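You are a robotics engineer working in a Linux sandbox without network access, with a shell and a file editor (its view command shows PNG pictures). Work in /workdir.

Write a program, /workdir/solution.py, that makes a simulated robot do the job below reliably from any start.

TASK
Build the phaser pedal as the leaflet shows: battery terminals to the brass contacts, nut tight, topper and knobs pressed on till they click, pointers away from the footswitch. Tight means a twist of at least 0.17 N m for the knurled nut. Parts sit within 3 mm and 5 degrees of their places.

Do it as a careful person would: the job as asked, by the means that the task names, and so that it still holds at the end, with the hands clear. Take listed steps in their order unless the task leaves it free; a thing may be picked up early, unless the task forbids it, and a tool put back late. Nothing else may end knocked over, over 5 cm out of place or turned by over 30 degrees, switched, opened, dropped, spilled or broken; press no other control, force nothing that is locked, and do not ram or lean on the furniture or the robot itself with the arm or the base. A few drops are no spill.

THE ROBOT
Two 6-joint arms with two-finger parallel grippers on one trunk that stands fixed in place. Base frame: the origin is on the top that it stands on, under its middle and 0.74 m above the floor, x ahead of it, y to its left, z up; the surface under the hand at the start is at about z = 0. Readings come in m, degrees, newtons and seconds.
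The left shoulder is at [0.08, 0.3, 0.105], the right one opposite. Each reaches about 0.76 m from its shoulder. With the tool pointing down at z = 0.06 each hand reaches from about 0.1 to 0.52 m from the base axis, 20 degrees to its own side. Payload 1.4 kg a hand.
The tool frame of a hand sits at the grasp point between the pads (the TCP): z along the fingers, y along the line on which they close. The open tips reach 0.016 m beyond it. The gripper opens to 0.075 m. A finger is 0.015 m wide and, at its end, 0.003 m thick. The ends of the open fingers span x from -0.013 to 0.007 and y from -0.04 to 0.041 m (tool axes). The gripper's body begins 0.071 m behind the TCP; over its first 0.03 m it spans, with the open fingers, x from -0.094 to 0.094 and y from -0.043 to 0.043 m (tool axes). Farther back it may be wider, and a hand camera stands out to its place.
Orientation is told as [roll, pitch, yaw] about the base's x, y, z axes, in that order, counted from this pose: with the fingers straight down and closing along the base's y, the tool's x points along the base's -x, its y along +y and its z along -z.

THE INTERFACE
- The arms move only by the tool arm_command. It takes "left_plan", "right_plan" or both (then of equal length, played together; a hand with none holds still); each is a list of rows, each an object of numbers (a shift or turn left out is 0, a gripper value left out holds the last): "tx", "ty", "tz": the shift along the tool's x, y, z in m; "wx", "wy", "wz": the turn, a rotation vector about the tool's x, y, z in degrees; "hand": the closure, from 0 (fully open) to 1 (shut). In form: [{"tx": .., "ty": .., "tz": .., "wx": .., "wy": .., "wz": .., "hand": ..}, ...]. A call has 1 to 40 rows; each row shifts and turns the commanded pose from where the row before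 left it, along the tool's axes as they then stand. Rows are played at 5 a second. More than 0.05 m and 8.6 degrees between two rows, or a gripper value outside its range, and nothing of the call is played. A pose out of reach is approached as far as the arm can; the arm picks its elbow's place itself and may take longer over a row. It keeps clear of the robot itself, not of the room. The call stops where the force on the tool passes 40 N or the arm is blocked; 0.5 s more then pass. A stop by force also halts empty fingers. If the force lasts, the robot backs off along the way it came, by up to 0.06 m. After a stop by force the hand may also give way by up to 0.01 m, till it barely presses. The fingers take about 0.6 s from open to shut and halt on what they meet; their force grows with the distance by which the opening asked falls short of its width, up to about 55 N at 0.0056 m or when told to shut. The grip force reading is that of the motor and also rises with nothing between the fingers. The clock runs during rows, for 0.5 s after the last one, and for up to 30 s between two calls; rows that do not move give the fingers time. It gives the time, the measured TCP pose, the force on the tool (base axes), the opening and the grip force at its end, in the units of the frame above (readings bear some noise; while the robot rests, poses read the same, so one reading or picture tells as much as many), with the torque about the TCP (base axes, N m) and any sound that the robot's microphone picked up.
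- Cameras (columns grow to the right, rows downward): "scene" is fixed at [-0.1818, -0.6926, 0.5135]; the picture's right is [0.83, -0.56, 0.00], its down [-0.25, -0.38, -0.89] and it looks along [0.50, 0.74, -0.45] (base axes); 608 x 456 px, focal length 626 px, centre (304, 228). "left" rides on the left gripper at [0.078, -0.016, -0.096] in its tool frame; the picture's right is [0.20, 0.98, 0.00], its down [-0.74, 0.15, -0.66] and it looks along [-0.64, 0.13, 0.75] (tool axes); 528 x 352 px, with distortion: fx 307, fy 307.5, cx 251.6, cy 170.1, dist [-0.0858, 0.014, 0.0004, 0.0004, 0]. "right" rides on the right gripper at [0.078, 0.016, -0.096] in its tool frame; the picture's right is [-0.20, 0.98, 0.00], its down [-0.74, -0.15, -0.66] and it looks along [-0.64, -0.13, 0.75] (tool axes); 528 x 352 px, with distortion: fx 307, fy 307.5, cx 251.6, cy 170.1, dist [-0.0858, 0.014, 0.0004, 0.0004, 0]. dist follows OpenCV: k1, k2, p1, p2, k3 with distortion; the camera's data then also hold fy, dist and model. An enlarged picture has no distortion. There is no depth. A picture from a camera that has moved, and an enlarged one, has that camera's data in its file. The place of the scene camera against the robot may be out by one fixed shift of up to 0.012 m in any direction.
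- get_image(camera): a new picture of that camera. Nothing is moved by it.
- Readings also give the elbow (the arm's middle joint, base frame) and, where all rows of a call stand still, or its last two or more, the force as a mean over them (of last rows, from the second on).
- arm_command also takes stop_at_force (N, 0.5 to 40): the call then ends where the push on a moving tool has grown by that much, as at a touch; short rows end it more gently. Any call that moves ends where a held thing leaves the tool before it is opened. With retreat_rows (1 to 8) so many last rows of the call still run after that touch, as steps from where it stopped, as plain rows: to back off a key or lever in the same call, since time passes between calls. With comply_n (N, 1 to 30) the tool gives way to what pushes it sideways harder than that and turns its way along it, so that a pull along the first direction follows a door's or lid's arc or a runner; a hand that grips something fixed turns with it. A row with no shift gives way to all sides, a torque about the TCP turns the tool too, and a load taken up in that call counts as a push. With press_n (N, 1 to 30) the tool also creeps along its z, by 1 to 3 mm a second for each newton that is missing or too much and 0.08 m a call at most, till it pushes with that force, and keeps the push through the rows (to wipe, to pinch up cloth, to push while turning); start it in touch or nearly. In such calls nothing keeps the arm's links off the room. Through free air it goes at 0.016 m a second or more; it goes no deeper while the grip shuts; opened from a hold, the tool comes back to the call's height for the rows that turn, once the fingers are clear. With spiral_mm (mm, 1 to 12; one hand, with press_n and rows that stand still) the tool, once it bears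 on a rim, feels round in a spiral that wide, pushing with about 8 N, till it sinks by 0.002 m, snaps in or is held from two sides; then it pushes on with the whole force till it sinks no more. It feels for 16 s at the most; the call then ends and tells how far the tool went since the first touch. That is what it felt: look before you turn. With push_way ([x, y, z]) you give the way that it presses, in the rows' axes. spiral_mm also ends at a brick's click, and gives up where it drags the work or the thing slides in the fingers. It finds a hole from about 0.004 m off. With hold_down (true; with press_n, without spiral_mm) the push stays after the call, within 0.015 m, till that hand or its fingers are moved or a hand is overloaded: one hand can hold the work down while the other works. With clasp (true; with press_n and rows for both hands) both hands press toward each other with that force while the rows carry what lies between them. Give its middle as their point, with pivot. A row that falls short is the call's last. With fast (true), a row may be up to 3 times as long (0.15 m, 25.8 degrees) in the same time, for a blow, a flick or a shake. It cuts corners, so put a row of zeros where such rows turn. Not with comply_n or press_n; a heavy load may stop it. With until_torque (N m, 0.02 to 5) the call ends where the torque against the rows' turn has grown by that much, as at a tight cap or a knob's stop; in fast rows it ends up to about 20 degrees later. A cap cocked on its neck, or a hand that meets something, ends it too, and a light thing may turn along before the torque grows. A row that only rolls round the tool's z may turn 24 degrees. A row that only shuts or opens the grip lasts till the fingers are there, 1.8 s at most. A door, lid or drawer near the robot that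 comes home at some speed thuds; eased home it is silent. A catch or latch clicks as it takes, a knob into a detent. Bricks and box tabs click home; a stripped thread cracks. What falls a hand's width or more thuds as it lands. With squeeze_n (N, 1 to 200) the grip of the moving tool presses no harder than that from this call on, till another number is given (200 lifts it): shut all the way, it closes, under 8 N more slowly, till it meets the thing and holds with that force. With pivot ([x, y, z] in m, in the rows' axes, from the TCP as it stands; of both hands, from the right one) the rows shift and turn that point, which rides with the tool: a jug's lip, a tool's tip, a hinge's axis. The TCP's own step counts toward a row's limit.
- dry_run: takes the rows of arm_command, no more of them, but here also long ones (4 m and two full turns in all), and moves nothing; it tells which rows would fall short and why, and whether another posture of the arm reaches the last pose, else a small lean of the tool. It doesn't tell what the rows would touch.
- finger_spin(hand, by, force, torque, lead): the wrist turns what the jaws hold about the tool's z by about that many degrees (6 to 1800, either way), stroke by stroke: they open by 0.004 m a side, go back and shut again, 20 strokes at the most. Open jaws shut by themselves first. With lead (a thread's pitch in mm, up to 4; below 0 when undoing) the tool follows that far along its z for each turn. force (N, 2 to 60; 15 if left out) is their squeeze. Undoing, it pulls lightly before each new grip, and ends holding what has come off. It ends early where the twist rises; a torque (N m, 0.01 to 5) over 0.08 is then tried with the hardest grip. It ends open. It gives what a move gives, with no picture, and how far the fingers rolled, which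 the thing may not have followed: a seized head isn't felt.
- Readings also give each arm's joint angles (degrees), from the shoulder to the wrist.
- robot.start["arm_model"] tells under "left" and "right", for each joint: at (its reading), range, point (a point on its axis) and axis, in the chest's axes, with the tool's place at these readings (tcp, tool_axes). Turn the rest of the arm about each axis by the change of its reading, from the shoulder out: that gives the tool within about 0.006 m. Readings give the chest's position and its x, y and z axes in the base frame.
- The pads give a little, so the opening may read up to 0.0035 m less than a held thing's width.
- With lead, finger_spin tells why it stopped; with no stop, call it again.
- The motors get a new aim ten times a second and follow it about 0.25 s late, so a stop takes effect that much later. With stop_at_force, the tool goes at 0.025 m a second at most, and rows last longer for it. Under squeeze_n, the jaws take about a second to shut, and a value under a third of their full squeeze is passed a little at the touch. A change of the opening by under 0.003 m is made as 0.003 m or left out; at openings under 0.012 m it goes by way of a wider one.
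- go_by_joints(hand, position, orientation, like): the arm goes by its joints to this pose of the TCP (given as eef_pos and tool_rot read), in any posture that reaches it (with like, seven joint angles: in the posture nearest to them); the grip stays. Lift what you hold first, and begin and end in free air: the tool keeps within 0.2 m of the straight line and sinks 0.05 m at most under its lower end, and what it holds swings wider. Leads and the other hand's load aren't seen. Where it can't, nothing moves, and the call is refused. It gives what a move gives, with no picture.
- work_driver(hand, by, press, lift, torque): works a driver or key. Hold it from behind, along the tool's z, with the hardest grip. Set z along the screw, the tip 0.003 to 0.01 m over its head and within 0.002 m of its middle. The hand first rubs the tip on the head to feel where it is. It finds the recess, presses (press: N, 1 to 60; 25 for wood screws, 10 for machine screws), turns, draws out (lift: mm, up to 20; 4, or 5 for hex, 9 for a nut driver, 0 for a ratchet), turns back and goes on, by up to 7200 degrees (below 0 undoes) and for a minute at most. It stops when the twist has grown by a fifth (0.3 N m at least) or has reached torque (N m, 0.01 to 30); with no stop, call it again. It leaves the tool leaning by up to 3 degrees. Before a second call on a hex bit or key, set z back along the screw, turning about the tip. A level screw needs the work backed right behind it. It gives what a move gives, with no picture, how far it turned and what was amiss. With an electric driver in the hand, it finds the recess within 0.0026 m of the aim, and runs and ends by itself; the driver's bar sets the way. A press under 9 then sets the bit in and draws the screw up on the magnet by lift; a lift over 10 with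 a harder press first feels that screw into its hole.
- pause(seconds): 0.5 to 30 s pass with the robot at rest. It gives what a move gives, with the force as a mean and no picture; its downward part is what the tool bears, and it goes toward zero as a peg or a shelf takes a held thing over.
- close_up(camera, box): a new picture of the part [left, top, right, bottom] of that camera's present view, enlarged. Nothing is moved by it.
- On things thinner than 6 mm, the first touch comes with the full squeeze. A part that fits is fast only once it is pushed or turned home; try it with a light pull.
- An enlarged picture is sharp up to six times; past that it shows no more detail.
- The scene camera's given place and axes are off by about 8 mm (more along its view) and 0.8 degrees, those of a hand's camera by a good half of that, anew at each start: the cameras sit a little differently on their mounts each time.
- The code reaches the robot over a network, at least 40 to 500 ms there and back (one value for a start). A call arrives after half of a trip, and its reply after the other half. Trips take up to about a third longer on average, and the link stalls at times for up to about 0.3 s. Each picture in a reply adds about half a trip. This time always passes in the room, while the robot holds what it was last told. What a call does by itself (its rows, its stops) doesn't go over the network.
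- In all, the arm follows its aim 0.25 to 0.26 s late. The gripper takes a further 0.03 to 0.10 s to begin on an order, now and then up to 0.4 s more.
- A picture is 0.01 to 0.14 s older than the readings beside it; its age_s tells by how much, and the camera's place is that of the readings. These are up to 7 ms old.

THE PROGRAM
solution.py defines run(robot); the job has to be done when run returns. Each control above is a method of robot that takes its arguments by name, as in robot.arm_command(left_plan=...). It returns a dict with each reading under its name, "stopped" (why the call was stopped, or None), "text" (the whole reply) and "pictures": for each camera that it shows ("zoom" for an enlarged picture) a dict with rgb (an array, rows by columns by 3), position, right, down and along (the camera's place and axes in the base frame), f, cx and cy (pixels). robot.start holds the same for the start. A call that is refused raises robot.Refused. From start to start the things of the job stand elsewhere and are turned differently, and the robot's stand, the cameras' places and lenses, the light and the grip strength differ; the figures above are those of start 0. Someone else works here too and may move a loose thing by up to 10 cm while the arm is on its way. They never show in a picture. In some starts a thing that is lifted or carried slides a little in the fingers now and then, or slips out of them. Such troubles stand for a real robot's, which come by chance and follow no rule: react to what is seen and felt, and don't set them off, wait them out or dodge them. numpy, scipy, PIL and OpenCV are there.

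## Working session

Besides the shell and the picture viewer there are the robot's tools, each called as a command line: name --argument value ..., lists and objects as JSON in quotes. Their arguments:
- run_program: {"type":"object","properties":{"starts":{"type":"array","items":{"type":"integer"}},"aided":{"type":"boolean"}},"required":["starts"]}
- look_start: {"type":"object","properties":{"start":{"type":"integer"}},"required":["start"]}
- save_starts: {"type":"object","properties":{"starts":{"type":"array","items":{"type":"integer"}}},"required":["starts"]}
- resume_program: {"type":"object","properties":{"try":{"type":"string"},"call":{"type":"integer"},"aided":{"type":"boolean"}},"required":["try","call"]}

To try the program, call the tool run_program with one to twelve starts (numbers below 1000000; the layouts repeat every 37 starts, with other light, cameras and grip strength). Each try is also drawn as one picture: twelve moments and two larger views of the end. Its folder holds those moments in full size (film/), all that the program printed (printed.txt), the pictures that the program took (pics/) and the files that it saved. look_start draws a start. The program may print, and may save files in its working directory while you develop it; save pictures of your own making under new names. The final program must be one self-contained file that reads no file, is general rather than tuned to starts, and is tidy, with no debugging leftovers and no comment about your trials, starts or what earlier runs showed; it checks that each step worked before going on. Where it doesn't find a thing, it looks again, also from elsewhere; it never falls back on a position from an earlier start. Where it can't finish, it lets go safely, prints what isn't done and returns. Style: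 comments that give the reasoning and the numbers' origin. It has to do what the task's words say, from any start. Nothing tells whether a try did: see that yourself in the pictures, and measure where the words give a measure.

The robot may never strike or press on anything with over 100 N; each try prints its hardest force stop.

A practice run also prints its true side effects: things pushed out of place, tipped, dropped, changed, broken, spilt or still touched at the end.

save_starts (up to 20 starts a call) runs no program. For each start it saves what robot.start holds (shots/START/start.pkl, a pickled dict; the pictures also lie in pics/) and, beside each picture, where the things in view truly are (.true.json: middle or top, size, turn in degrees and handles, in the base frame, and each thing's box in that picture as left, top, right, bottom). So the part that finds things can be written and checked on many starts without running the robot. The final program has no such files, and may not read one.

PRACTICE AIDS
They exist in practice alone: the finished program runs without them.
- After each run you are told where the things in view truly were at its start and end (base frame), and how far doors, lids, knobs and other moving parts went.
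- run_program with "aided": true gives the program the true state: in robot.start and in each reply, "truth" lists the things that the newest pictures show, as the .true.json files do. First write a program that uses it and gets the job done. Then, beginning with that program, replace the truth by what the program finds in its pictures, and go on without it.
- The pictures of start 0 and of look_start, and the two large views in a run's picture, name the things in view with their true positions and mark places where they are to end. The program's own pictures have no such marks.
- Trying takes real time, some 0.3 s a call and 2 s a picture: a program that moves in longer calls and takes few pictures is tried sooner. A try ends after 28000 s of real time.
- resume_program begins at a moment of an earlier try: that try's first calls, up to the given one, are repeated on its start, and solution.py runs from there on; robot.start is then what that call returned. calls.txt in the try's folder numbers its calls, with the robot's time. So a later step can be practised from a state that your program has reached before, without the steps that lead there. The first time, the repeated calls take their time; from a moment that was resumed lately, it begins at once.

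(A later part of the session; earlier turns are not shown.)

run_program --starts '[74,76,78,79,80,81,82,84,86,88,89,91]' --aided true

```text
start 74: the program ran to its end; ended at 155 s after 137 calls; force stops 0; side effects: phaser battery is still touched; picture: runs/034_start74/film.png
truly, at the start (base frame, m): pedal base middle [0.244, -0.054, 0.034], turned -108.0 degrees; pedal jack middle [0.176, 0.23, 0.016], turned -86.0 degrees; pedal jack middle [0.231, 0.234, 0.016], turned -86.0 degrees; block battery middle [0.296, 0.197, 0.015], turned -86.0 degrees; phaser circuit board middle [0.2, 0.161, 0.032], turned -86.0 degrees; pedal shell middle [0.24, -0.195, 0.027], turned -90.0 degrees; footswitch topper middle [0.21, -0.297, 0.013], turned 0.0 degrees; pointer knob middle [0.24, -0.253, 0.015], turned -90.0 degrees; pointer knob middle [0.27, -0.297, 0.015], turned -90.0 degrees; pointer knob middle [0.3, -0.253, 0.015], turned -90.0 degrees; teal band t-shirt middle [0.463, -0.321, 0.032], its own corners (two of the hem, then the upper outer ends) [[0.384, -0.325, 0.001], [0.456, -0.317, 0.001], [0.512, -0.419, 0.001], [0.408, -0.244, 0.001]], the middle of its top edge [0.547, -0.343, 0.005], 21% lying open; pedal leaflet middle [0.531, 0.249, 0.133], turned -94.0 degrees; pedal hardware board middle [0.24, -0.235, 0.005], turned -90.0 degrees; pedal electronics board middle [0.238, 0.193, 0.008], turned -86.0 degrees; kitchen scale middle [0.23, 0.7, 0.149], turned -90.0 degrees; jacket middle [0.602, -0.117, 0.49], turned -85.0 degrees
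truly, at the end (base frame, m): pedal base middle [0.244, -0.054, 0.034], turned -108.0 degrees; pedal jack middle [0.264, -0.08, 0.017], turned -108.0 degrees; pedal jack middle [0.276, -0.045, 0.017], turned 71.0 degrees; block battery middle [0.297, 0.183, 0.062], turned 153.0 degrees; pedal shell middle [0.24, -0.195, 0.027], turned -90.0 degrees; knurled nut middle [0.18, -0.253, 0.011], turned 0.0 degrees; footswitch topper middle [0.21, -0.297, 0.013], turned 0.0 degrees; pointer knob middle [0.24, -0.253, 0.015], turned -90.0 degrees; pointer knob middle [0.27, -0.297, 0.015], turned -90.0 degrees; pointer knob middle [0.3, -0.253, 0.015], turned -90.0 degrees; pedal electronics board middle [0.237, 0.195, 0.008], turned -86.0 degrees; pedal hardware board middle [0.24, -0.235, 0.005], turned -90.0 degrees; pedal leaflet middle [0.531, 0.249, 0.133], turned -94.0 degrees; teal band t-shirt middle [0.463, -0.321, 0.032], its own corners (two of the hem, then the upper outer ends) [[0.384, -0.325, 0.001], [0.456, -0.317, 0.001], [0.512, -0.419, 0.001], [0.408, -0.244, 0.001]], the middle of its top edge [0.547, -0.343, 0.005], 21% lying open
 55  64.9 done first jack [ 0.27 -0.35  0.36 -0.07 -1.35 -0.33]
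 89  95.0 done second jack [-0.07 -0.47  0.32 -0.59 -0.72  0.3 ]
103 112.3 TROUBLE DROPPED battery
137 155.2 TROUBLE the left hand was held up on its way
137 155.2 TROUBLE the left hand cannot reach over [281. 194.]
137 155.2 TROUBLE the left hand cannot reach over [281. 194.]
137 155.2 TROUBLE the left hand cannot reach over [281. 194.]
137 155.2 TROUBLE the left hand cannot reach over [281. 194.]
137 155.2 TROUBLE the left hand cannot reach over [281. 194.]
137 155.2 TROUBLE the left hand cannot reach over [281. 194.]
137 155.2 TROUBLE the left hand cannot reach over [281. 194.]
137 155.2 TROUBLE the left hand cannot reach over [281. 194.]
137 155.2 TROUBLE the left hand cannot reach over [281. 194.]
137 155.2 TROUBLE the left hand cannot reach over [281. 194.]
137 155.2 TROUBLE the left hand cannot reach over [281. 194.]
137 155.2 TROUBLE the left hand cannot reach over [281. 194.]
137 155.2 TROUBLE the left hand cannot reach over [281. 194.]
137 155.2 TROUBLE the left hand cannot reach over [281. 194.]
137 155.2 TROUBLE the left hand cannot reach over [281. 194.]
137 155.2 TROUBLE the left hand cannot reach over [281. 194.]
137 155.2 TROUBLE the left hand cannot reach over [281. 194.]
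137 155.2 TROUBLE the left hand cannot reach over [281. 194.]
137 155.2 TROUBLE the left hand cannot reach over [281. 194.]
137 155.2 TROUBLE the left hand cannot reach over [281. 194.]
137 155.2 TROUBLE the left hand cannot reach over [281. 194.]
137 155.2 TROUBLE the left hand cannot reach over [281. 194.]
real 396.748566865921 cpu 32.227494769

start 76: the program ran to its end; ended at 826 s after 533 calls; force stops 6, the hardest at 40 N; side effects: none; picture: runs/034_start76/film.png
truly, at the start (base frame, m): pedal base middle [0.268, -0.058, 0.034], turned -69.0 degrees; pedal jack middle [0.236, 0.237, 0.016], turned -102.0 degrees; pedal jack middle [0.289, 0.226, 0.016], turned -102.0 degrees; block battery middle [0.343, 0.173, 0.015], turned -102.0 degrees; phaser circuit board middle [0.241, 0.164, 0.032], turned -102.0 degrees; pedal shell middle [0.296, -0.201, 0.027], turned -88.0 degrees; knurled nut middle [0.238, -0.261, 0.011], turned 2.0 degrees; footswitch topper middle [0.269, -0.304, 0.013], turned 2.0 degrees; pointer knob middle [0.298, -0.259, 0.015], turned -88.0 degrees; pointer knob middle [0.329, -0.302, 0.015], turned -88.0 degrees; pointer knob middle [0.358, -0.258, 0.015], turned -88.0 degrees; teal band t-shirt middle [0.513, -0.321, 0.032], its own corners (two of the hem, then the upper outer ends) [[0.434, -0.325, 0.001], [0.506, -0.317, 0.001], [0.562, -0.419, 0.001], [0.458, -0.244, 0.001]], the middle of its top edge [0.597, -0.343, 0.005], 21% lying open; pedal hardware board middle [0.297, -0.241, 0.005], turned -88.0 degrees; pedal electronics board middle [0.286, 0.185, 0.008], turned -102.0 degrees; pedal leaflet middle [0.593, 0.253, 0.133], turned -88.0 degrees; toaster browning dial middle [0.422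, 0.7, 0.178], turned to 100.0 degrees (shut 0.0, open 250.0)
truly, at the end (base frame, m): pedal base middle [0.268, -0.058, 0.034], turned -69.0 degrees; pedal jack middle [0.301, -0.066, 0.017], turned -69.0 degrees; pedal jack middle [0.287, -0.031, 0.017], turned 111.0 degrees; block battery middle [0.25, -0.066, 0.016], turned -69.0 degrees; phaser circuit board middle [0.275, 0.198, 0.023], turned -141.0 degrees; pedal shell middle [0.296, -0.201, 0.027], turned -88.0 degrees; knurled nut middle [0.238, -0.261, 0.011], turned 2.0 degrees; footswitch topper middle [0.269, -0.304, 0.013], turned 2.0 degrees; pointer knob middle [0.298, -0.259, 0.015], turned -88.0 degrees; pointer knob middle [0.329, -0.302, 0.015], turned -88.0 degrees; pointer knob middle [0.358, -0.258, 0.015], turned -88.0 degrees; pedal electronics board middle [0.282, 0.181, 0.008], turned -101.0 degrees; pedal hardware board middle [0.297, -0.241, 0.005], turned -88.0 degrees; pedal leaflet middle [0.593, 0.253, 0.133], turned -88.0 degrees
truly, parts that move: toaster browning dial turns from 0 (shut) to 250 (open) degrees: 100 at the start, 100 to 100 on the way, 100 at the end
 55  91.1 done first jack [ 0.2  -0.    0.26 -0.23 -0.71 -0.22]
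 83 137.2 done second jack [ 0.69  0.67 -0.36  1.03 -0.77 -0.83]
 99 165.0 TROUBLE DROPPED battery
125 205.7 TROUBLE DROPPED battery
147 241.0 TROUBLE DROPPED battery
183 296.4 done battery [-0.5   0.1   0.12 -0.11 -0.72  0.56]
199 322.7 TROUBLE DROPPED circuit board
221 358.2 TROUBLE the circuit board is no longer where it was
243 396.3 TROUBLE the left hand was held up on its way
258 414.4 TROUBLE the circuit board is no longer where it was
263 421.2 TROUBLE the left hand was held up on its way
285 458.0 TROUBLE the left hand was held up on its way
298 474.0 TROUBLE the circuit board is no longer where it was
303 480.9 TROUBLE the left hand was held up on its way
326 516.8 TROUBLE the circuit board is no longer where it was
331 523.9 TROUBLE the left hand was held up on its way
354 560.1 TROUBLE the circuit board is no longer where it was
359 567.1 TROUBLE the left hand was held up on its way
382 602.4 TROUBLE the circuit board is no longer where it was
387 609.4 TROUBLE the left hand was held up on its way
409 645.1 TROUBLE the left hand was held up on its way
423 663.8 TROUBLE the left hand was held up on its way
438 682.0 TROUBLE the circuit board is no longer where it was
443 689.0 TROUBLE the left hand was held up on its way
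464 721.9 TROUBLE the circuit board is no longer where it was
469 728.9 TROUBLE the left hand was held up on its way
491 764.4 TROUBLE the left hand was held up on its way
506 782.9 TROUBLE the circuit board is no longer where it was
511 789.7 TROUBLE the left hand was held up on its way
533 825.4 TROUBLE the left hand was held up on its way
real 1879.1859331130981 cpu 134.060238985

start 78: the program ran to its end; ended at 355 s after 321 calls; force stops 0; side effects: none; picture: runs/034_start78/film.png
truly, at the start (base frame, m): pedal base middle [0.298, -0.021, 0.034], turned -94.0 degrees; pedal jack middle [0.226, 0.27, 0.016], turned -91.0 degrees; pedal jack middle [0.281, 0.269, 0.016], turned -91.0 degrees; block battery middle [0.344, 0.228, 0.015], turned -91.0 degrees; phaser circuit board middle [0.246, 0.199, 0.032], turned -91.0 degrees; pedal shell middle [0.298, -0.16, 0.027], turned -93.0 degrees; footswitch topper middle [0.262, -0.26, 0.013], turned -3.0 degrees; pointer knob middle [0.294, -0.218, 0.015], turned -93.0 degrees; pointer knob middle [0.322, -0.264, 0.015], turned -93.0 degrees; pointer knob middle [0.354, -0.222, 0.015], turned -93.0 degrees; teal band t-shirt middle [0.513, -0.271, 0.032], its own corners (two of the hem, then the upper outer ends) [[0.434, -0.275, 0.001], [0.506, -0.267, 0.001], [0.562, -0.369, 0.001], [0.458, -0.194, 0.001]], the middle of its top edge [0.597, -0.293, 0.005], 21% lying open; pedal electronics board middle [0.286, 0.228, 0.008], turned -91.0 degrees; pedal hardware board middle [0.295, -0.2, 0.005], turned -93.0 degrees; pedal leaflet middle [0.587, 0.295, 0.133], turned -93.0 degrees
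truly, at the end (base frame, m): pedal base middle [0.298, -0.021, 0.034], turned -94.0 degrees; pedal jack middle [0.325, -0.042, 0.017], turned -94.0 degrees; pedal jack middle [0.327, -0.005, 0.017], turned 85.0 degrees; block battery middle [0.279, -0.021, 0.016], turned -94.0 degrees; phaser circuit board middle [0.329, -0.024, 0.044], turned -94.0 degrees; pedal shell middle [0.298, -0.16, 0.027], turned -93.0 degrees; knurled nut middle [0.234, -0.215, 0.011], turned -3.0 degrees; footswitch topper middle [0.262, -0.26, 0.013], turned -3.0 degrees; pointer knob middle [0.294, -0.218, 0.015], turned -93.0 degrees; pointer knob middle [0.322, -0.264, 0.015], turned -93.0 degrees; pointer knob middle [0.354, -0.222, 0.015], turned -93.0 degrees; pedal hardware board middle [0.295, -0.2, 0.005], turned -93.0 degrees; pedal electronics board middle [0.285, 0.233, 0.008], turned -91.0 degrees; teal band t-shirt middle [0.513, -0.271, 0.032], its own corners (two of the hem, then the upper outer ends) [[0.434, -0.275, 0.001], [0.506, -0.267, 0.001], [0.562, -0.369, 0.001], [0.458, -0.194, 0.001]], the middle of its top edge [0.597, -0.293, 0.005], 21% lying open; pedal leaflet middle [0.587, 0.295, 0.133], turned -93.0 degrees
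 60  71.4 done first jack [ 0.3   0.47  0.09  1.05 -0.75 -0.77]
 91 101.3 done second jack [ 0.4  -0.5   0.26 -0.61 -0.81  0.03]
113 124.5 TROUBLE DROPPED battery
139 150.3 TROUBLE the battery slipped out of the fingers
161 175.2 TROUBLE DROPPED battery
206 218.8 done battery [-0.36 -0.57 -0.05 -1.15 -0.81 -0.08]
224 239.2 TROUBLE DROPPED circuit board
255 277.5 TROUBLE the left hand was held up on its way
282 313.5 TROUBLE the circuit board slipped out of the fingers
321 354.8 done circuit board [-0.38 -0.24  0.06  0.09 -0.21  0.22]
real 947.5866589546204 cpu 72.976876295

start 79: the program ran to its end; ended at 803 s after 850 calls; force stops 0; side effects: none; picture: runs/034_start79/film.png
truly, at the start (base frame, m): pedal base middle [0.258, -0.037, 0.034], turned -93.0 degrees; pedal jack middle [0.229, 0.272, 0.016], turned -88.0 degrees; pedal jack middle [0.284, 0.274, 0.016], turned -88.0 degrees; block battery middle [0.348, 0.236, 0.015], turned -88.0 degrees; phaser circuit board middle [0.251, 0.202, 0.032], turned -88.0 degrees; pedal shell middle [0.291, -0.15, 0.027], turned -87.0 degrees; pointer knob middle [0.354, -0.204, 0.015], turned -87.0 degrees; teal band t-shirt middle [0.513, -0.271, 0.032], its own corners (two of the hem, then the upper outer ends) [[0.434, -0.275, 0.001], [0.506, -0.267, 0.001], [0.562, -0.369, 0.001], [0.458, -0.194, 0.001]], the middle of its top edge [0.597, -0.293, 0.005], 21% lying open; pedal electronics board middle [0.29, 0.234, 0.008], turned -88.0 degrees; pedal leaflet middle [0.582, 0.295, 0.133], turned -93.0 degrees; pedal hardware board middle [0.294, -0.19, 0.005], turned -87.0 degrees
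truly, at the end (base frame, m): pedal base middle [0.258, -0.037, 0.034], turned -93.0 degrees; pedal jack middle [0.285, -0.056, 0.017], turned -93.0 degrees; pedal jack middle [0.287, -0.019, 0.017], turned 87.0 degrees; block battery middle [0.24, -0.037, 0.016], turned -93.0 degrees; phaser circuit board middle [0.256, 0.251, 0.028], turned 154.0 degrees; pedal shell middle [0.291, -0.15, 0.027], turned -87.0 degrees; knurled nut middle [0.235, -0.211, 0.011], turned 3.0 degrees; footswitch topper middle [0.267, -0.253, 0.013], turned 3.0 degrees; pointer knob middle [0.295, -0.208, 0.015], turned -87.0 degrees; pointer knob middle [0.327, -0.25, 0.015], turned -87.0 degrees; pointer knob middle [0.354, -0.204, 0.015], turned -87.0 degrees; pedal electronics board middle [0.29, 0.234, 0.008], turned -88.0 degrees; pedal hardware board middle [0.294, -0.19, 0.005], turned -87.0 degrees; pedal leaflet middle [0.582, 0.295, 0.133], turned -93.0 degrees; teal band t-shirt middle [0.513, -0.271, 0.032], its own corners (two of the hem, then the upper outer ends) [[0.434, -0.275, 0.001], [0.506, -0.267, 0.001], [0.562, -0.369, 0.001], [0.458, -0.194, 0.001]], the middle of its top edge [0.597, -0.293, 0.005], 21% lying open; cress seedling middle [-0.1, -0.57, 0.173], turned 80.0 degrees
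 56  68.5 done first jack [-0.09  0.21  0.16  0.11 -0.19 -0.66]
 94 105.4 done second jack [-0.05  0.19  0.25 -0.48 -0.16 -0.02]
100 112.5 TROUBLE the battery is no longer where it was
127 149.3 TROUBLE DROPPED battery
157 180.8 TROUBLE the battery slipped out of the fingers
183 211.7 TROUBLE DROPPED battery
217 253.3 battery caught at [ 0.2   0.05  1.56 -0.54  0.34 -0.15]
239 271.2 battery caught at [ 0.13  0.32  1.82 -0.06  0.39 -0.26]
258 286.6 battery caught at [ 0.2   0.65  1.71 -0.17  0.23 -0.09]
274 299.9 battery caught at [-0.16 -1.06  1.51 -0.95  0.15 -0.07]
296 317.1 battery caught at [-0.62  0.07  1.7  -0.04  0.48 -0.2 ]
315 332.2 battery caught at [-0.39  0.36  1.59 -0.17 -0.01 -0.26]
316 334.7 TROUBLE the battery will not go into its seat
367 396.2 done battery [ 0.12 -0.45  0.08 -0.36 -0.11  0.04]
383 417.7 TROUBLE DROPPED circuit board
410 454.0 TROUBLE the hand does not get down to the circuit board
430 470.2 TROUBLE the hand does not get down to the circuit board
450 486.1 TROUBLE the hand does not get down to the circuit board
470 501.9 TROUBLE the hand does not get down to the circuit board
490 517.7 TROUBLE the hand does not get down to the circuit board
510 533.6 TROUBLE the hand does not get down to the circuit board
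530 549.4 TROUBLE the hand does not get down to the circuit board
550 565.2 TROUBLE the hand does not get down to the circuit board
570 580.8 TROUBLE the hand does not get down to the circuit board
590 596.7 TROUBLE the hand does not get down to the circuit board
610 612.7 TROUBLE the hand does not get down to the circuit board
630 628.5 TROUBLE the hand does not get down to the circuit board
650 644.4 TROUBLE the hand does not get down to the circuit board
670 660.4 TROUBLE the hand does not get down to the circuit board
690 676.3 TROUBLE the hand does not get down to the circuit board
710 692.0 TROUBLE the hand does not get down to the circuit board
730 707.9 TROUBLE the hand does not get down to the circuit board
750 724.0 TROUBLE the hand does not get down to the circuit board
770 739.8 TROUBLE the hand does not get down to the circuit board
790 755.8 TROUBLE the hand does not get down to the circuit board
810 771.4 TROUBLE the hand does not get down to the circuit board
830 787.3 TROUBLE the hand does not get down to the circuit board
850 803.4 TROUBLE the hand does not get down to the circuit board
real 1930.8535478115082 cpu 102.846309891

start 80: the program ran to its end; ended at 662 s after 707 calls; force stops 0; side effects: none; picture: runs/034_start80/film.png
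truly, at the start (base frame, m): pedal base middle [0.247, -0.048, 0.034], turned -82.0 degrees; pedal jack middle [0.23, 0.22, 0.016], turned -90.0 degrees; pedal jack middle [0.285, 0.219, 0.016], turned -90.0 degrees; block battery middle [0.348, 0.178, 0.015], turned -90.0 degrees; phaser circuit board middle [0.249, 0.149, 0.032], turned -90.0 degrees; pedal shell middle [0.302, -0.202, 0.027], turned -95.0 degrees; knurled nut middle [0.237, -0.254, 0.011], turned -5.0 degrees; footswitch topper middle [0.263, -0.301, 0.013], turned -5.0 degrees; pointer knob middle [0.297, -0.26, 0.015], turned -95.0 degrees; pointer knob middle [0.323, -0.306, 0.015], turned -95.0 degrees; pointer knob middle [0.357, -0.265, 0.015], turned -95.0 degrees; teal band t-shirt middle [0.513, -0.321, 0.032], its own corners (two of the hem, then the upper outer ends) [[0.434, -0.325, 0.001], [0.506, -0.317, 0.001], [0.562, -0.419, 0.001], [0.458, -0.244, 0.001]], the middle of its top edge [0.597, -0.343, 0.005], 21% lying open; pedal hardware board middle [0.298, -0.242, 0.005], turned -95.0 degrees; pedal leaflet middle [0.57, 0.256, 0.133], turned -88.0 degrees; pedal electronics board middle [0.29, 0.179, 0.008], turned -90.0 degrees; toaster browning dial middle [0.422, 0.7, 0.178], turned to 100.0 degrees (shut 0.0, open 250.0)
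truly, at the end (base frame, m): pedal base middle [0.247, -0.048, 0.034], turned -82.0 degrees; pedal jack middle [0.278, -0.063, 0.017], turned -82.0 degrees; pedal jack middle [0.273, -0.026, 0.017], turned 98.0 degrees; block battery middle [0.228, -0.051, 0.016], turned -83.0 degrees; phaser circuit board middle [0.257, 0.192, 0.027], turned -95.0 degrees; pedal shell middle [0.302, -0.202, 0.027], turned -95.0 degrees; knurled nut middle [0.237, -0.254, 0.011], turned -5.0 degrees; footswitch topper middle [0.263, -0.301, 0.013], turned -5.0 degrees; pointer knob middle [0.297, -0.26, 0.015], turned -95.0 degrees; pointer knob middle [0.323, -0.306, 0.015], turned -95.0 degrees; pointer knob middle [0.357, -0.265, 0.015], turned -95.0 degrees; pedal electronics board middle [0.29, 0.179, 0.008], turned -90.0 degrees; pedal leaflet middle [0.57, 0.256, 0.133], turned -88.0 degrees; pedal hardware board middle [0.298, -0.242, 0.005], turned -95.0 degrees
truly, parts that move: toaster browning dial turns from 0 (shut) to 250 (open) degrees: 100 at the start, 100 to 100 on the way, 100 at the end
 56  65.8 done first jack [ 0.37 -0.17  0.41  1.02 -0.55 -0.76]
 93  99.9 done second jack [ 0.39 -0.15  0.25 -0.41 -0.39  0.27]
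107 117.9 TROUBLE DROPPED battery
160 186.7 TROUBLE DROPPED battery
184 218.0 TROUBLE DROPPED battery
226 264.0 done battery [-0.46 -0.06  0.22 -1.78  1.75 -1.09]
240 280.9 TROUBLE DROPPED circuit board
267 312.4 TROUBLE the hand does not get down to the circuit board
287 328.2 TROUBLE the hand does not get down to the circuit board
307 344.2 TROUBLE the hand does not get down to the circuit board
327 360.3 TROUBLE the hand does not get down to the circuit board
347 376.3 TROUBLE the hand does not get down to the circuit board
367 392.2 TROUBLE the hand does not get down to the circuit board
387 408.1 TROUBLE the hand does not get down to the circuit board
407 423.9 TROUBLE the hand does not get down to the circuit board
427 439.9 TROUBLE the hand does not get down to the circuit board
447 455.9 TROUBLE the hand does not get down to the circuit board
467 471.9 TROUBLE the hand does not get down to the circuit board
487 487.8 TROUBLE the hand does not get down to the circuit board
507 503.7 TROUBLE the hand does not get down to the circuit board
527 519.5 TROUBLE the hand does not get down to the circuit board
547 535.3 TROUBLE the hand does not get down to the circuit board
567 551.3 TROUBLE the hand does not get down to the circuit board
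587 567.2 TROUBLE the hand does not get down to the circuit board
607 582.9 TROUBLE the hand does not get down to the circuit board
627 598.9 TROUBLE the hand does not get down to the circuit board
647 614.8 TROUBLE the hand does not get down to the circuit board
667 630.5 TROUBLE the hand does not get down to the circuit board
687 646.3 TROUBLE the hand does not get down to the circuit board
707 662.3 TROUBLE the hand does not get down to the circuit board
real 1674.9141325950623 cpu 82.961050542

start 81: the program ran to its end; ended at 409 s after 346 calls; force stops 0; side effects: phaser board is still touched; picture: runs/034_start81/film.png
truly, at the start (base frame, m): pedal base middle [0.285, -0.066, 0.034], turned -67.0 degrees; pedal jack middle [0.228, 0.221, 0.016], turned -94.0 degrees; pedal jack middle [0.282, 0.218, 0.016], turned -94.0 degrees; block battery middle [0.343, 0.173, 0.015], turned -94.0 degrees; phaser circuit board middle [0.243, 0.15, 0.032], turned -94.0 degrees; pedal shell middle [0.299, -0.204, 0.027], turned -96.0 degrees; knurled nut middle [0.234, -0.255, 0.011], turned -6.0 degrees; footswitch topper middle [0.259, -0.302, 0.013], turned -6.0 degrees; pointer knob middle [0.293, -0.262, 0.015], turned -96.0 degrees; pointer knob middle [0.318, -0.309, 0.015], turned -96.0 degrees; pointer knob middle [0.353, -0.268, 0.015], turned -96.0 degrees; teal band t-shirt middle [0.513, -0.321, 0.032], its own corners (two of the hem, then the upper outer ends) [[0.434, -0.325, 0.001], [0.506, -0.317, 0.001], [0.562, -0.419, 0.001], [0.458, -0.244, 0.001]], the middle of its top edge [0.597, -0.343, 0.005], 21% lying open; pedal hardware board middle [0.295, -0.244, 0.005], turned -96.0 degrees; pedal leaflet middle [0.593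, 0.259, 0.133], turned -89.0 degrees; pedal electronics board middle [0.285, 0.177, 0.008], turned -94.0 degrees; toaster browning dial middle [0.422, 0.7, 0.178], turned to 100.0 degrees (shut 0.0, open 250.0)
truly, at the end (base frame, m): pedal base middle [0.285, -0.066, 0.034], turned -67.0 degrees; pedal jack middle [0.317, -0.072, 0.017], turned -67.0 degrees; pedal jack middle [0.303, -0.037, 0.017], turned 113.0 degrees; block battery middle [0.268, -0.075, 0.016], turned -66.0 degrees; phaser circuit board middle [0.354, 0.154, 0.122], turned -31.0 degrees; pedal shell middle [0.299, -0.204, 0.027], turned -96.0 degrees; knurled nut middle [0.234, -0.255, 0.011], turned -6.0 degrees; footswitch topper middle [0.259, -0.302, 0.013], turned -6.0 degrees; pointer knob middle [0.293, -0.262, 0.015], turned -96.0 degrees; pointer knob middle [0.318, -0.309, 0.015], turned -96.0 degrees; pointer knob middle [0.353, -0.268, 0.015], turned -96.0 degrees; pedal electronics board middle [0.285, 0.177, 0.008], turned -94.0 degrees; pedal hardware board middle [0.295, -0.244, 0.005], turned -96.0 degrees; pedal leaflet middle [0.593, 0.259, 0.133], turned -89.0 degrees; teal band t-shirt middle [0.513, -0.321, 0.032], its own corners (two of the hem, then the upper outer ends) [[0.434, -0.325, 0.001], [0.506, -0.317, 0.001], [0.562, -0.419, 0.001], [0.458, -0.244, 0.001]], the middle of its top edge [0.597, -0.343, 0.005], 21% lying open
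truly, parts that move: toaster browning dial turns from 0 (shut) to 250 (open) degrees: 100 at the start, 100 to 100 on the way, 100 at the end
 55  66.1 first jack caught at [ 0.34 -1.34  2.3   7.54  0.47 -0.7 ]
 77  83.2 first jack caught at [-0.2  -1.61  1.79  4.73  0.17 -1.48]
 96  98.5 first jack caught at [-0.26 -1.69  1.62  3.44  0.22 -2.57]
109 110.0 first jack caught at [-0.31 -1.09  2.89 10.27 -0.15 -0.25]
112 112.7 TROUBLE the first jack is not where it should be
159 170.8 first jack caught at [-0.07 -0.48  1.96  6.82  0.02  1.01]
180 189.1 done first jack [-0.14 -0.26  0.08 -0.44 -0.63  0.2 ]
214 228.4 done second jack [ 0.63  0.16  0.3   0.27 -1.09 -0.07]
228 244.4 TROUBLE DROPPED battery
250 276.4 TROUBLE DROPPED battery
272 306.9 TROUBLE DROPPED battery
308 348.5 done battery [-0.41 -1.96  0.27 -1.74 -1.4   0.66]
322 365.3 TROUBLE DROPPED circuit board
346 409.0 TROUBLE the left hand cannot reach [358. 196.  61.]
346 409.0 TROUBLE the left hand cannot reach over [260. 148.]
346 409.0 TROUBLE the left hand cannot reach over [260. 148.]
346 409.0 TROUBLE the left hand cannot reach over [260. 148.]
346 409.0 TROUBLE the left hand cannot reach over [260. 148.]
346 409.0 TROUBLE the left hand cannot reach over [260. 148.]
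346 409.0 TROUBLE the left hand cannot reach over [260. 148.]
346 409.0 TROUBLE the left hand cannot reach over [260. 148.]
346 409.0 TROUBLE the left hand cannot reach over [260. 148.]
346 409.0 TROUBLE the left hand cannot reach over [260. 148.]
346 409.0 TROUBLE the left hand cannot reach over [260. 148.]
346 409.0 TROUBLE the left hand cannot reach over [260. 148.]
346 409.0 TROUBLE the left hand cannot reach over [260. 148.]
346 409.0 TROUBLE the left hand cannot reach over [260. 148.]
346 409.0 TROUBLE the left hand cannot reach over [260. 148.]
346 409.0 TROUBLE the left hand cannot reach over [260. 148.]
346 409.0 TROUBLE the left hand cannot reach over [260. 148.]
346 409.0 TROUBLE the left hand cannot reach over [260. 148.]
346 409.0 TROUBLE the left hand cannot reach over [260. 148.]
346 409.0 TROUBLE the left hand cannot reach over [260. 148.]
346 409.0 TROUBLE the left hand cannot reach over [260. 148.]
346 409.0 TROUBLE the left hand cannot reach over [260. 148.]
346 409.0 TROUBLE the left hand cannot reach over [260. 148.]
real 1117.4711680412292 cpu 72.917163749

start 82: the program ran to its end; ended at 598 s after 545 calls; force stops 1, the hardest at 43 N; side effects: none; picture: runs/034_start82/film.png
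truly, at the start (base frame, m): pedal base middle [0.301, -0.043, 0.034], turned -93.0 degrees; pedal jack middle [0.248, 0.27, 0.016], turned -88.0 degrees; pedal jack middle [0.303, 0.272, 0.016], turned -88.0 degrees; block battery middle [0.367, 0.233, 0.015], turned -88.0 degrees; phaser circuit board middle [0.27, 0.2, 0.032], turned -88.0 degrees; pedal shell middle [0.288, -0.15, 0.027], turned -89.0 degrees; knurled nut middle [0.229, -0.209, 0.011], turned 1.0 degrees; footswitch topper middle [0.259, -0.252, 0.013], turned 1.0 degrees; pointer knob middle [0.289, -0.208, 0.015], turned -89.0 degrees; pointer knob middle [0.319, -0.251, 0.015], turned -89.0 degrees; pointer knob middle [0.349, -0.207, 0.015], turned -89.0 degrees; teal band t-shirt middle [0.513, -0.271, 0.032], its own corners (two of the hem, then the upper outer ends) [[0.434, -0.275, 0.001], [0.506, -0.267, 0.001], [0.562, -0.369, 0.001], [0.458, -0.194, 0.001]], the middle of its top edge [0.597, -0.293, 0.005], 21% lying open; pedal electronics board middle [0.309, 0.231, 0.008], turned -88.0 degrees; pedal hardware board middle [0.289, -0.19, 0.005], turned -89.0 degrees; pedal leaflet middle [0.596, 0.305, 0.133], turned -89.0 degrees
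truly, at the end (base frame, m): pedal base middle [0.301, -0.043, 0.034], turned -93.0 degrees; pedal jack middle [0.327, -0.063, 0.017], turned -94.0 degrees; pedal jack middle [0.33, -0.026, 0.017], turned 87.0 degrees; block battery middle [0.282, -0.042, 0.016], turned -93.0 degrees; phaser circuit board middle [0.332, -0.044, 0.044], turned -93.0 degrees; pedal shell middle [0.288, -0.15, 0.027], turned -89.0 degrees; knurled nut middle [0.229, -0.209, 0.011], turned 1.0 degrees; footswitch topper middle [0.259, -0.252, 0.013], turned 1.0 degrees; pointer knob middle [0.289, -0.208, 0.015], turned -89.0 degrees; pointer knob middle [0.319, -0.251, 0.015], turned -89.0 degrees; pointer knob middle [0.349, -0.207, 0.015], turned -89.0 degrees; pedal hardware board middle [0.289, -0.19, 0.005], turned -89.0 degrees; pedal electronics board middle [0.318, 0.227, 0.008], turned -87.0 degrees; teal band t-shirt middle [0.513, -0.271, 0.032], its own corners (two of the hem, then the upper outer ends) [[0.434, -0.275, 0.001], [0.506, -0.267, 0.001], [0.562, -0.369, 0.001], [0.458, -0.194, 0.001]], the middle of its top edge [0.597, -0.293, 0.005], 21% lying open; pedal leaflet middle [0.596, 0.305, 0.133], turned -89.0 degrees
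 57  65.9 done first jack [ 0.31 -0.28  0.36  0.25 -0.6   0.03]
 90  96.3 done second jack [-0.18 -0.25  0.29 -0.61 -0.66 -0.12]
108 116.4 TROUBLE DROPPED battery
130 142.7 TROUBLE DROPPED battery
152 169.8 TROUBLE DROPPED battery
194 212.8 done battery [ 0.35 -0.24  0.19 -0.23 -1.01  0.58]
208 229.9 TROUBLE DROPPED circuit board
221 246.9 TROUBLE the left hand cannot reach [306. 252.  74.]
287 331.3 TROUBLE DROPPED circuit board
307 354.4 TROUBLE the circuit board is no longer where it was
312 358.9 TROUBLE the left hand was held up on its way
335 382.8 TROUBLE the circuit board is no longer where it was
340 387.3 TROUBLE the left hand was held up on its way
361 409.5 TROUBLE the circuit board is no longer where it was
366 414.0 TROUBLE the left hand was held up on its way
387 436.4 TROUBLE the circuit board is no longer where it was
392 440.9 TROUBLE the left hand was held up on its way
413 462.8 TROUBLE the circuit board is no longer where it was
418 467.3 TROUBLE the left hand was held up on its way
439 489.6 TROUBLE the circuit board is no longer where it was
444 494.1 TROUBLE the left hand was held up on its way
466 517.9 TROUBLE the left hand was held up on its way
490 539.2 TROUBLE the left hand was held up on its way
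545 597.3 done circuit board [-0.64  0.32  0.16  0.05 -0.21  0.04]
real 1496.6764016151428 cpu 142.097604168

start 84: the program ran to its end; ended at 458 s after 354 calls; force stops 0; side effects: none; picture: runs/034_start84/film.png
truly, at the start (base frame, m): pedal base middle [0.296, -0.056, 0.034], turned -97.0 degrees; pedal jack middle [0.242, 0.229, 0.016], turned -100.0 degrees; pedal jack middle [0.297, 0.22, 0.016], turned -100.0 degrees; block battery middle [0.352, 0.169, 0.015], turned -100.0 degrees; phaser circuit board middle [0.25, 0.156, 0.032], turned -100.0 degrees; pedal shell middle [0.299, -0.208, 0.027], turned -90.0 degrees; knurled nut middle [0.239, -0.267, 0.011], turned 0.0 degrees; footswitch topper middle [0.269, -0.31, 0.013], turned 0.0 degrees; pointer knob middle [0.299, -0.266, 0.015], turned -90.0 degrees; pointer knob middle [0.329, -0.31, 0.015], turned -90.0 degrees; pointer knob middle [0.359, -0.266, 0.015], turned -90.0 degrees; teal band t-shirt middle [0.513, -0.321, 0.032], its own corners (two of the hem, then the upper outer ends) [[0.434, -0.325, 0.001], [0.506, -0.317, 0.001], [0.562, -0.419, 0.001], [0.458, -0.244, 0.001]], the middle of its top edge [0.597, -0.343, 0.005], 21% lying open; pedal hardware board middle [0.299, -0.248, 0.005], turned -90.0 degrees; pedal leaflet middle [0.577, 0.254, 0.133], turned -88.0 degrees; pedal electronics board middle [0.295, 0.179, 0.008], turned -100.0 degrees; kitchen scale middle [0.28, 0.7, 0.149], turned -90.0 degrees
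truly, at the end (base frame, m): pedal base middle [0.296, -0.056, 0.034], turned -97.0 degrees; pedal jack middle [0.322, -0.078, 0.017], turned -97.0 degrees; pedal jack middle [0.327, -0.042, 0.017], turned 83.0 degrees; block battery middle [0.278, -0.056, 0.016], turned -97.0 degrees; phaser circuit board middle [0.328, -0.059, 0.044], turned -97.0 degrees; pedal shell middle [0.299, -0.208, 0.027], turned -90.0 degrees; knurled nut middle [0.239, -0.267, 0.011], turned 0.0 degrees; footswitch topper middle [0.269, -0.31, 0.013], turned 0.0 degrees; pointer knob middle [0.299, -0.266, 0.015], turned -90.0 degrees; pointer knob middle [0.329, -0.31, 0.015], turned -90.0 degrees; pointer knob middle [0.359, -0.266, 0.015], turned -90.0 degrees; pedal hardware board middle [0.299, -0.248, 0.005], turned -90.0 degrees; pedal electronics board middle [0.295, 0.178, 0.008], turned -100.0 degrees; teal band t-shirt middle [0.513, -0.321, 0.032], its own corners (two of the hem, then the upper outer ends) [[0.434, -0.325, 0.001], [0.506, -0.317, 0.001], [0.562, -0.419, 0.001], [0.458, -0.244, 0.001]], the middle of its top edge [0.597, -0.343, 0.005], 21% lying open; pedal leaflet middle [0.577, 0.254, 0.133], turned -88.0 degrees
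 54  70.5 done first jack [ 0.3  -0.34  0.25  0.15 -0.37 -0.61]
 89 104.4 second jack caught at [ 1.17 -0.25  4.03 -0.24 -0.44 -0.01]
110 122.8 done second jack [ 0.36  0.11  0.29 -0.62 -0.85  0.13]
126 144.9 TROUBLE DROPPED battery
150 178.0 TROUBLE DROPPED battery
199 250.3 TROUBLE DROPPED battery
244 304.3 done battery [ 0.18 -2.14  0.3  -1.22 -0.42  0.47]
262 326.6 TROUBLE DROPPED circuit board
284 365.2 TROUBLE DROPPED circuit board
306 400.5 TROUBLE DROPPED circuit board
354 457.1 done circuit board [ 0.39  0.48  0.18  0.13 -0.11  0.24]
real 1107.0367283821106 cpu 77.521502043

start 86: the program ran to its end; ended at 649 s after 566 calls; force stops 0; side effects: phaser inner board is still touched; picture: runs/034_start86/film.png
truly, at the start (base frame, m): pedal base middle [0.22, -0.05, 0.034], turned -92.0 degrees; pedal jack middle [0.185, 0.215, 0.016], turned -80.0 degrees; pedal jack middle [0.239, 0.224, 0.016], turned -80.0 degrees; block battery middle [0.308, 0.195, 0.015], turned -80.0 degrees; phaser circuit board middle [0.216, 0.149, 0.032], turned -80.0 degrees; pedal shell middle [0.24, -0.195, 0.027], turned -90.0 degrees; knurled nut middle [0.18, -0.253, 0.011], turned 0.0 degrees; footswitch topper middle [0.21, -0.297, 0.013], turned 0.0 degrees; pointer knob middle [0.24, -0.253, 0.015], turned -90.0 degrees; pointer knob middle [0.27, -0.297, 0.015], turned -90.0 degrees; pointer knob middle [0.3, -0.253, 0.015], turned -90.0 degrees; teal band t-shirt middle [0.463, -0.321, 0.032], its own corners (two of the hem, then the upper outer ends) [[0.384, -0.325, 0.001], [0.456, -0.317, 0.001], [0.512, -0.419, 0.001], [0.408, -0.244, 0.001]], the middle of its top edge [0.547, -0.343, 0.005], 21% lying open; pedal leaflet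 middle [0.516, 0.254, 0.133], turned -88.0 degrees; pedal hardware board middle [0.24, -0.235, 0.005], turned -90.0 degrees; pedal electronics board middle [0.251, 0.185, 0.008], turned -80.0 degrees; toaster browning dial middle [0.372, 0.7, 0.178], turned to 100.0 degrees (shut 0.0, open 250.0)
truly, at the end (base frame, m): pedal base middle [0.22, -0.05, 0.034], turned -92.0 degrees; pedal jack middle [0.248, -0.069, 0.017], turned -92.0 degrees; pedal jack middle [0.249, -0.033, 0.017], turned 88.0 degrees; block battery middle [0.202, -0.05, 0.016], turned -92.0 degrees; phaser circuit board middle [0.239, 0.196, 0.023], turned -134.0 degrees; pedal shell middle [0.24, -0.195, 0.027], turned -90.0 degrees; knurled nut middle [0.18, -0.253, 0.011], turned 0.0 degrees; footswitch topper middle [0.21, -0.297, 0.013], turned 0.0 degrees; pointer knob middle [0.24, -0.253, 0.015], turned -90.0 degrees; pointer knob middle [0.27, -0.297, 0.015], turned -90.0 degrees; pointer knob middle [0.3, -0.253, 0.015], turned -90.0 degrees; pedal electronics board middle [0.248, 0.183, 0.007], turned -80.0 degrees; pedal hardware board middle [0.24, -0.235, 0.005], turned -90.0 degrees; pedal leaflet middle [0.516, 0.254, 0.133], turned -88.0 degrees
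truly, parts that move: toaster browning dial turns from 0 (shut) to 250 (open) degrees: 100 at the start, 100 to 100 on the way, 100 at the end
 54  62.8 done first jack [ 0.39  0.08  0.2  -0.75 -0.02 -0.03]
 90 103.2 done second jack [ 0.19 -0.13  0.45  1.18 -0.6  -0.79]
104 120.1 TROUBLE DROPPED battery
126 146.7 TROUBLE DROPPED battery
148 175.7 TROUBLE DROPPED battery
189 215.6 done battery [-0.19 -0.65  0.01 -0.87  0.24  0.01]
203 233.7 TROUBLE DROPPED circuit board
289 347.3 TROUBLE DROPPED circuit board
312 377.1 TROUBLE DROPPED circuit board
332 401.0 TROUBLE the circuit board is no longer where it was
337 405.6 TROUBLE the left hand was held up on its way
358 428.6 TROUBLE the circuit board is no longer where it was
363 433.3 TROUBLE the left hand was held up on its way
384 455.7 TROUBLE the circuit board is no longer where it was
389 460.2 TROUBLE the left hand was held up on its way
410 483.3 TROUBLE the circuit board is no longer where it was
415 487.8 TROUBLE the left hand was held up on its way
436 511.2 TROUBLE the circuit board is no longer where it was
441 515.7 TROUBLE the left hand was held up on its way
462 539.2 TROUBLE the circuit board is no longer where it was
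467 543.8 TROUBLE the left hand was held up on its way
488 566.7 TROUBLE the circuit board is no longer where it was
493 571.2 TROUBLE the left hand was held up on its way
514 593.7 TROUBLE the circuit board is no longer where it was
519 598.2 TROUBLE the left hand was held up on its way
540 621.3 TROUBLE the circuit board is no longer where it was
545 625.8 TROUBLE the left hand was held up on its way
566 648.9 TROUBLE the circuit board is no longer where it was
real 1608.564267873764 cpu 159.797600767

start 88: the program ran to its end; ended at 430 s after 373 calls; force stops 2, the hardest at 43 N; side effects: none; picture: runs/034_start88/film.png
truly, at the start (base frame, m): pedal base middle [0.245, -0.013, 0.034], turned -91.0 degrees; pedal jack middle [0.199, 0.281, 0.016], turned -103.0 degrees; block battery middle [0.306, 0.216, 0.015], turned -103.0 degrees; phaser circuit board middle [0.204, 0.208, 0.032], turned -103.0 degrees; pedal shell middle [0.249, -0.158, 0.027], turned -91.0 degrees; knurled nut middle [0.188, -0.215, 0.011], turned -1.0 degrees; footswitch topper middle [0.217, -0.26, 0.013], turned -1.0 degrees; pointer knob middle [0.248, -0.216, 0.015], turned -91.0 degrees; pointer knob middle [0.277, -0.261, 0.015], turned -91.0 degrees; pointer knob middle [0.308, -0.217, 0.015], turned -91.0 degrees; teal band t-shirt middle [0.463, -0.271, 0.032], its own corners (two of the hem, then the upper outer ends) [[0.384, -0.275, 0.001], [0.456, -0.267, 0.001], [0.512, -0.369, 0.001], [0.408, -0.194, 0.001]], the middle of its top edge [0.547, -0.293, 0.005], 21% lying open; pedal leaflet middle [0.517, 0.302, 0.133], turned -96.0 degrees; pedal electronics board middle [0.249, 0.228, 0.008], turned -103.0 degrees; pedal hardware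 board middle [0.248, -0.198, 0.005], turned -91.0 degrees
truly, at the end (base frame, m): pedal base middle [0.245, -0.013, 0.034], turned -92.0 degrees; pedal jack middle [0.272, -0.032, 0.017], turned -92.0 degrees; block battery middle [0.227, -0.012, 0.016], turned -92.0 degrees; phaser circuit board middle [0.277, -0.014, 0.044], turned -91.0 degrees; pedal shell middle [0.249, -0.158, 0.027], turned -91.0 degrees; knurled nut middle [0.188, -0.215, 0.011], turned -1.0 degrees; footswitch topper middle [0.217, -0.26, 0.013], turned -1.0 degrees; pointer knob middle [0.248, -0.216, 0.015], turned -91.0 degrees; pointer knob middle [0.277, -0.261, 0.015], turned -91.0 degrees; pointer knob middle [0.308, -0.217, 0.015], turned -91.0 degrees; pedal hardware board middle [0.248, -0.198, 0.005], turned -91.0 degrees; pedal electronics board middle [0.254, 0.225, 0.008], turned -99.0 degrees; teal band t-shirt middle [0.463, -0.271, 0.032], its own corners (two of the hem, then the upper outer ends) [[0.384, -0.275, 0.001], [0.456, -0.267, 0.001], [0.512, -0.369, 0.001], [0.408, -0.194, 0.001]], the middle of its top edge [0.547, -0.293, 0.005], 21% lying open; pedal leaflet middle [0.517, 0.302, 0.133], turned -96.0 degrees
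 59  67.3 done first jack [-0.02  0.23  0.25 -0.54 -0.63 -0.1 ]
 98 109.0 done second jack [ 0.42 -0.25  0.3   0.38 -2.04  0.32]
114 127.4 TROUBLE DROPPED battery
136 155.0 TROUBLE DROPPED battery
160 185.3 TROUBLE DROPPED battery
206 233.4 done battery [ 0.42  0.67  0.05 -0.74 -1.27  0.36]
220 251.3 TROUBLE DROPPED circuit board
238 276.8 TROUBLE the circuit board is no longer where it was
258 303.3 TROUBLE the left hand was held up on its way
278 320.1 TROUBLE the left hand was held up on its way
302 342.4 TROUBLE the left hand was held up on its way
331 384.2 TROUBLE DROPPED circuit board
373 429.1 done circuit board [ 0.19  0.36  0.2   0.36 -0.15  0.38]
real 1131.601686000824 cpu 82.199565658

start 89: the program ran to its end; ended at 346 s after 292 calls; force stops 0; side effects: none; picture: runs/034_start89/film.png
truly, at the start (base frame, m): pedal base middle [0.244, -0.015, 0.034], turned -90.0 degrees; pedal jack middle [0.238, 0.272, 0.016], turned -94.0 degrees; pedal jack middle [0.293, 0.268, 0.016], turned -94.0 degrees; block battery middle [0.353, 0.222, 0.015], turned -94.0 degrees; phaser circuit board middle [0.253, 0.2, 0.032], turned -94.0 degrees; pedal shell middle [0.288, -0.16, 0.027], turned -86.0 degrees; knurled nut middle [0.231, -0.221, 0.011], turned 4.0 degrees; footswitch topper middle [0.264, -0.263, 0.013], turned 4.0 degrees; teal band t-shirt middle [0.513, -0.271, 0.032], its own corners (two of the hem, then the upper outer ends) [[0.434, -0.275, 0.001], [0.506, -0.267, 0.001], [0.562, -0.369, 0.001], [0.458, -0.194, 0.001]], the middle of its top edge [0.597, -0.293, 0.005], 21% lying open; pedal electronics board middle [0.295, 0.227, 0.008], turned -94.0 degrees; pedal leaflet middle [0.579, 0.302, 0.133],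 turned -92.0 degrees; pedal hardware board middle [0.29, -0.199, 0.005], turned -86.0 degrees
truly, at the end (base frame, m): pedal base middle [0.244, -0.015, 0.034], turned -90.0 degrees; pedal jack middle [0.273, -0.033, 0.017], turned -90.0 degrees; pedal jack middle [0.272, 0.003, 0.017], turned 90.0 degrees; block battery middle [0.225, -0.016, 0.016], turned -90.0 degrees; phaser circuit board middle [0.276, -0.015, 0.044], turned -90.0 degrees; pedal shell middle [0.288, -0.16, 0.027], turned -86.0 degrees; knurled nut middle [0.231, -0.221, 0.011], turned 4.0 degrees; footswitch topper middle [0.264, -0.263, 0.013], turned 4.0 degrees; pointer knob middle [0.291, -0.217, 0.015], turned -86.0 degrees; pointer knob middle [0.324, -0.259, 0.015], turned -86.0 degrees; pointer knob middle [0.351, -0.214, 0.015], turned -86.0 degrees; pedal hardware board middle [0.29, -0.199, 0.005], turned -86.0 degrees; pedal electronics board middle [0.294, 0.225, 0.008], turned -95.0 degrees; teal band t-shirt middle [0.513, -0.271, 0.032], its own corners (two of the hem, then the upper outer ends) [[0.434, -0.275, 0.001], [0.506, -0.267, 0.001], [0.562, -0.369, 0.001], [0.458, -0.194, 0.001]], the middle of its top edge [0.597, -0.293, 0.005], 21% lying open; pedal leaflet middle [0.579, 0.302, 0.133], turned -92.0 degrees
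 56  65.4 done first jack [-0.55 -0.32  0.79  1.   -0.63 -0.33]
 92  98.4 done second jack [ 0.52  0.19  0.26 -0.57 -0.54  0.  ]
106 118.5 TROUBLE DROPPED battery
133 150.5 TROUBLE DROPPED battery
155 177.0 TROUBLE DROPPED battery
198 223.5 done battery [-0.46 -0.45 -0.03 -0.44 -0.95  0.15]
212 239.4 TROUBLE DROPPED circuit board
234 272.7 TROUBLE DROPPED circuit board
256 303.0 TROUBLE DROPPED circuit board
292 345.2 done circuit board [-0.1  -0.15  0.08  0.34 -0.11  0.38]
real 845.7869343757629 cpu 70.986734612

start 91: the program ran to its end; ended at 407 s after 338 calls; force stops 0; side effects: none; picture: runs/034_start91/film.png
truly, at the start (base frame, m): pedal base middle [0.281, -0.06, 0.034], turned -98.0 degrees; pedal jack middle [0.244, 0.228, 0.016], turned -82.0 degrees; pedal jack middle [0.298, 0.236, 0.016], turned -82.0 degrees; block battery middle [0.366, 0.204, 0.015], turned -82.0 degrees; phaser circuit board middle [0.273, 0.161, 0.032], turned -82.0 degrees; pedal shell middle [0.29, -0.195, 0.027], turned -90.0 degrees; knurled nut middle [0.23, -0.253, 0.011], turned 0.0 degrees; footswitch topper middle [0.26, -0.297, 0.013], turned 0.0 degrees; pointer knob middle [0.29, -0.253, 0.015], turned -90.0 degrees; pointer knob middle [0.32, -0.297, 0.015], turned -90.0 degrees; pointer knob middle [0.35, -0.253, 0.015], turned -90.0 degrees; teal band t-shirt middle [0.513, -0.321, 0.032], its own corners (two of the hem, then the upper outer ends) [[0.434, -0.325, 0.001], [0.506, -0.317, 0.001], [0.562, -0.419, 0.001], [0.458, -0.244, 0.001]], the middle of its top edge [0.597, -0.343, 0.005], 21% lying open; pedal hardware board middle [0.29, -0.235, 0.005], turned -90.0 degrees; pedal electronics board middle [0.308, 0.196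, 0.008], turned -82.0 degrees; pedal leaflet middle [0.586, 0.24, 0.133], turned -90.0 degrees; toaster browning dial middle [0.422, 0.7, 0.178], turned to 100.0 degrees (shut 0.0, open 250.0)
truly, at the end (base frame, m): pedal base middle [0.281, -0.06, 0.034], turned -98.0 degrees; pedal jack middle [0.306, -0.083, 0.017], turned -98.0 degrees; pedal jack middle [0.311, -0.046, 0.017], turned 81.0 degrees; block battery middle [0.262, -0.059, 0.016], turned -98.0 degrees; phaser circuit board middle [0.311, -0.065, 0.044], turned -98.0 degrees; pedal shell middle [0.29, -0.195, 0.027], turned -90.0 degrees; knurled nut middle [0.23, -0.253, 0.011], turned 0.0 degrees; footswitch topper middle [0.26, -0.297, 0.013], turned 0.0 degrees; pointer knob middle [0.29, -0.253, 0.015], turned -90.0 degrees; pointer knob middle [0.32, -0.297, 0.015], turned -90.0 degrees; pointer knob middle [0.35, -0.253, 0.015], turned -90.0 degrees; pedal hardware board middle [0.29, -0.235, 0.005], turned -90.0 degrees; pedal electronics board middle [0.308, 0.195, 0.008], turned -82.0 degrees; teal band t-shirt middle [0.513, -0.321, 0.032], its own corners (two of the hem, then the upper outer ends) [[0.434, -0.325, 0.001], [0.506, -0.317, 0.001], [0.562, -0.419, 0.001], [0.458, -0.244, 0.001]], the middle of its top edge [0.597, -0.343, 0.005], 21% lying open; pedal leaflet middle [0.586, 0.24, 0.133], turned -90.0 degrees
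truly, parts that move: toaster browning dial turns from 0 (shut) to 250 (open) degrees: 100 at the start, 100 to 100 on the way, 100 at the end
 54  64.7 done first jack [ 0.17 -0.5   0.19 -0.73 -0.52  0.18]
 93 109.2 done second jack [-0.02  0.24  0.3   0.27 -0.48 -0.43]
113 131.3 TROUBLE DROPPED battery
167 199.2 TROUBLE DROPPED battery
195 231.2 TROUBLE DROPPED battery
244 279.9 done battery [-0.09 -0.91  0.07 -1.15 -0.3   0.12]
258 299.3 TROUBLE DROPPED circuit board
280 330.1 TROUBLE DROPPED circuit board
302 361.6 TROUBLE DROPPED circuit board
338 406.3 done circuit board [-0.28  0.09 -0.1   0.1  -0.23  0.58]
real 984.2744491100311 cpu 80.137190991
```

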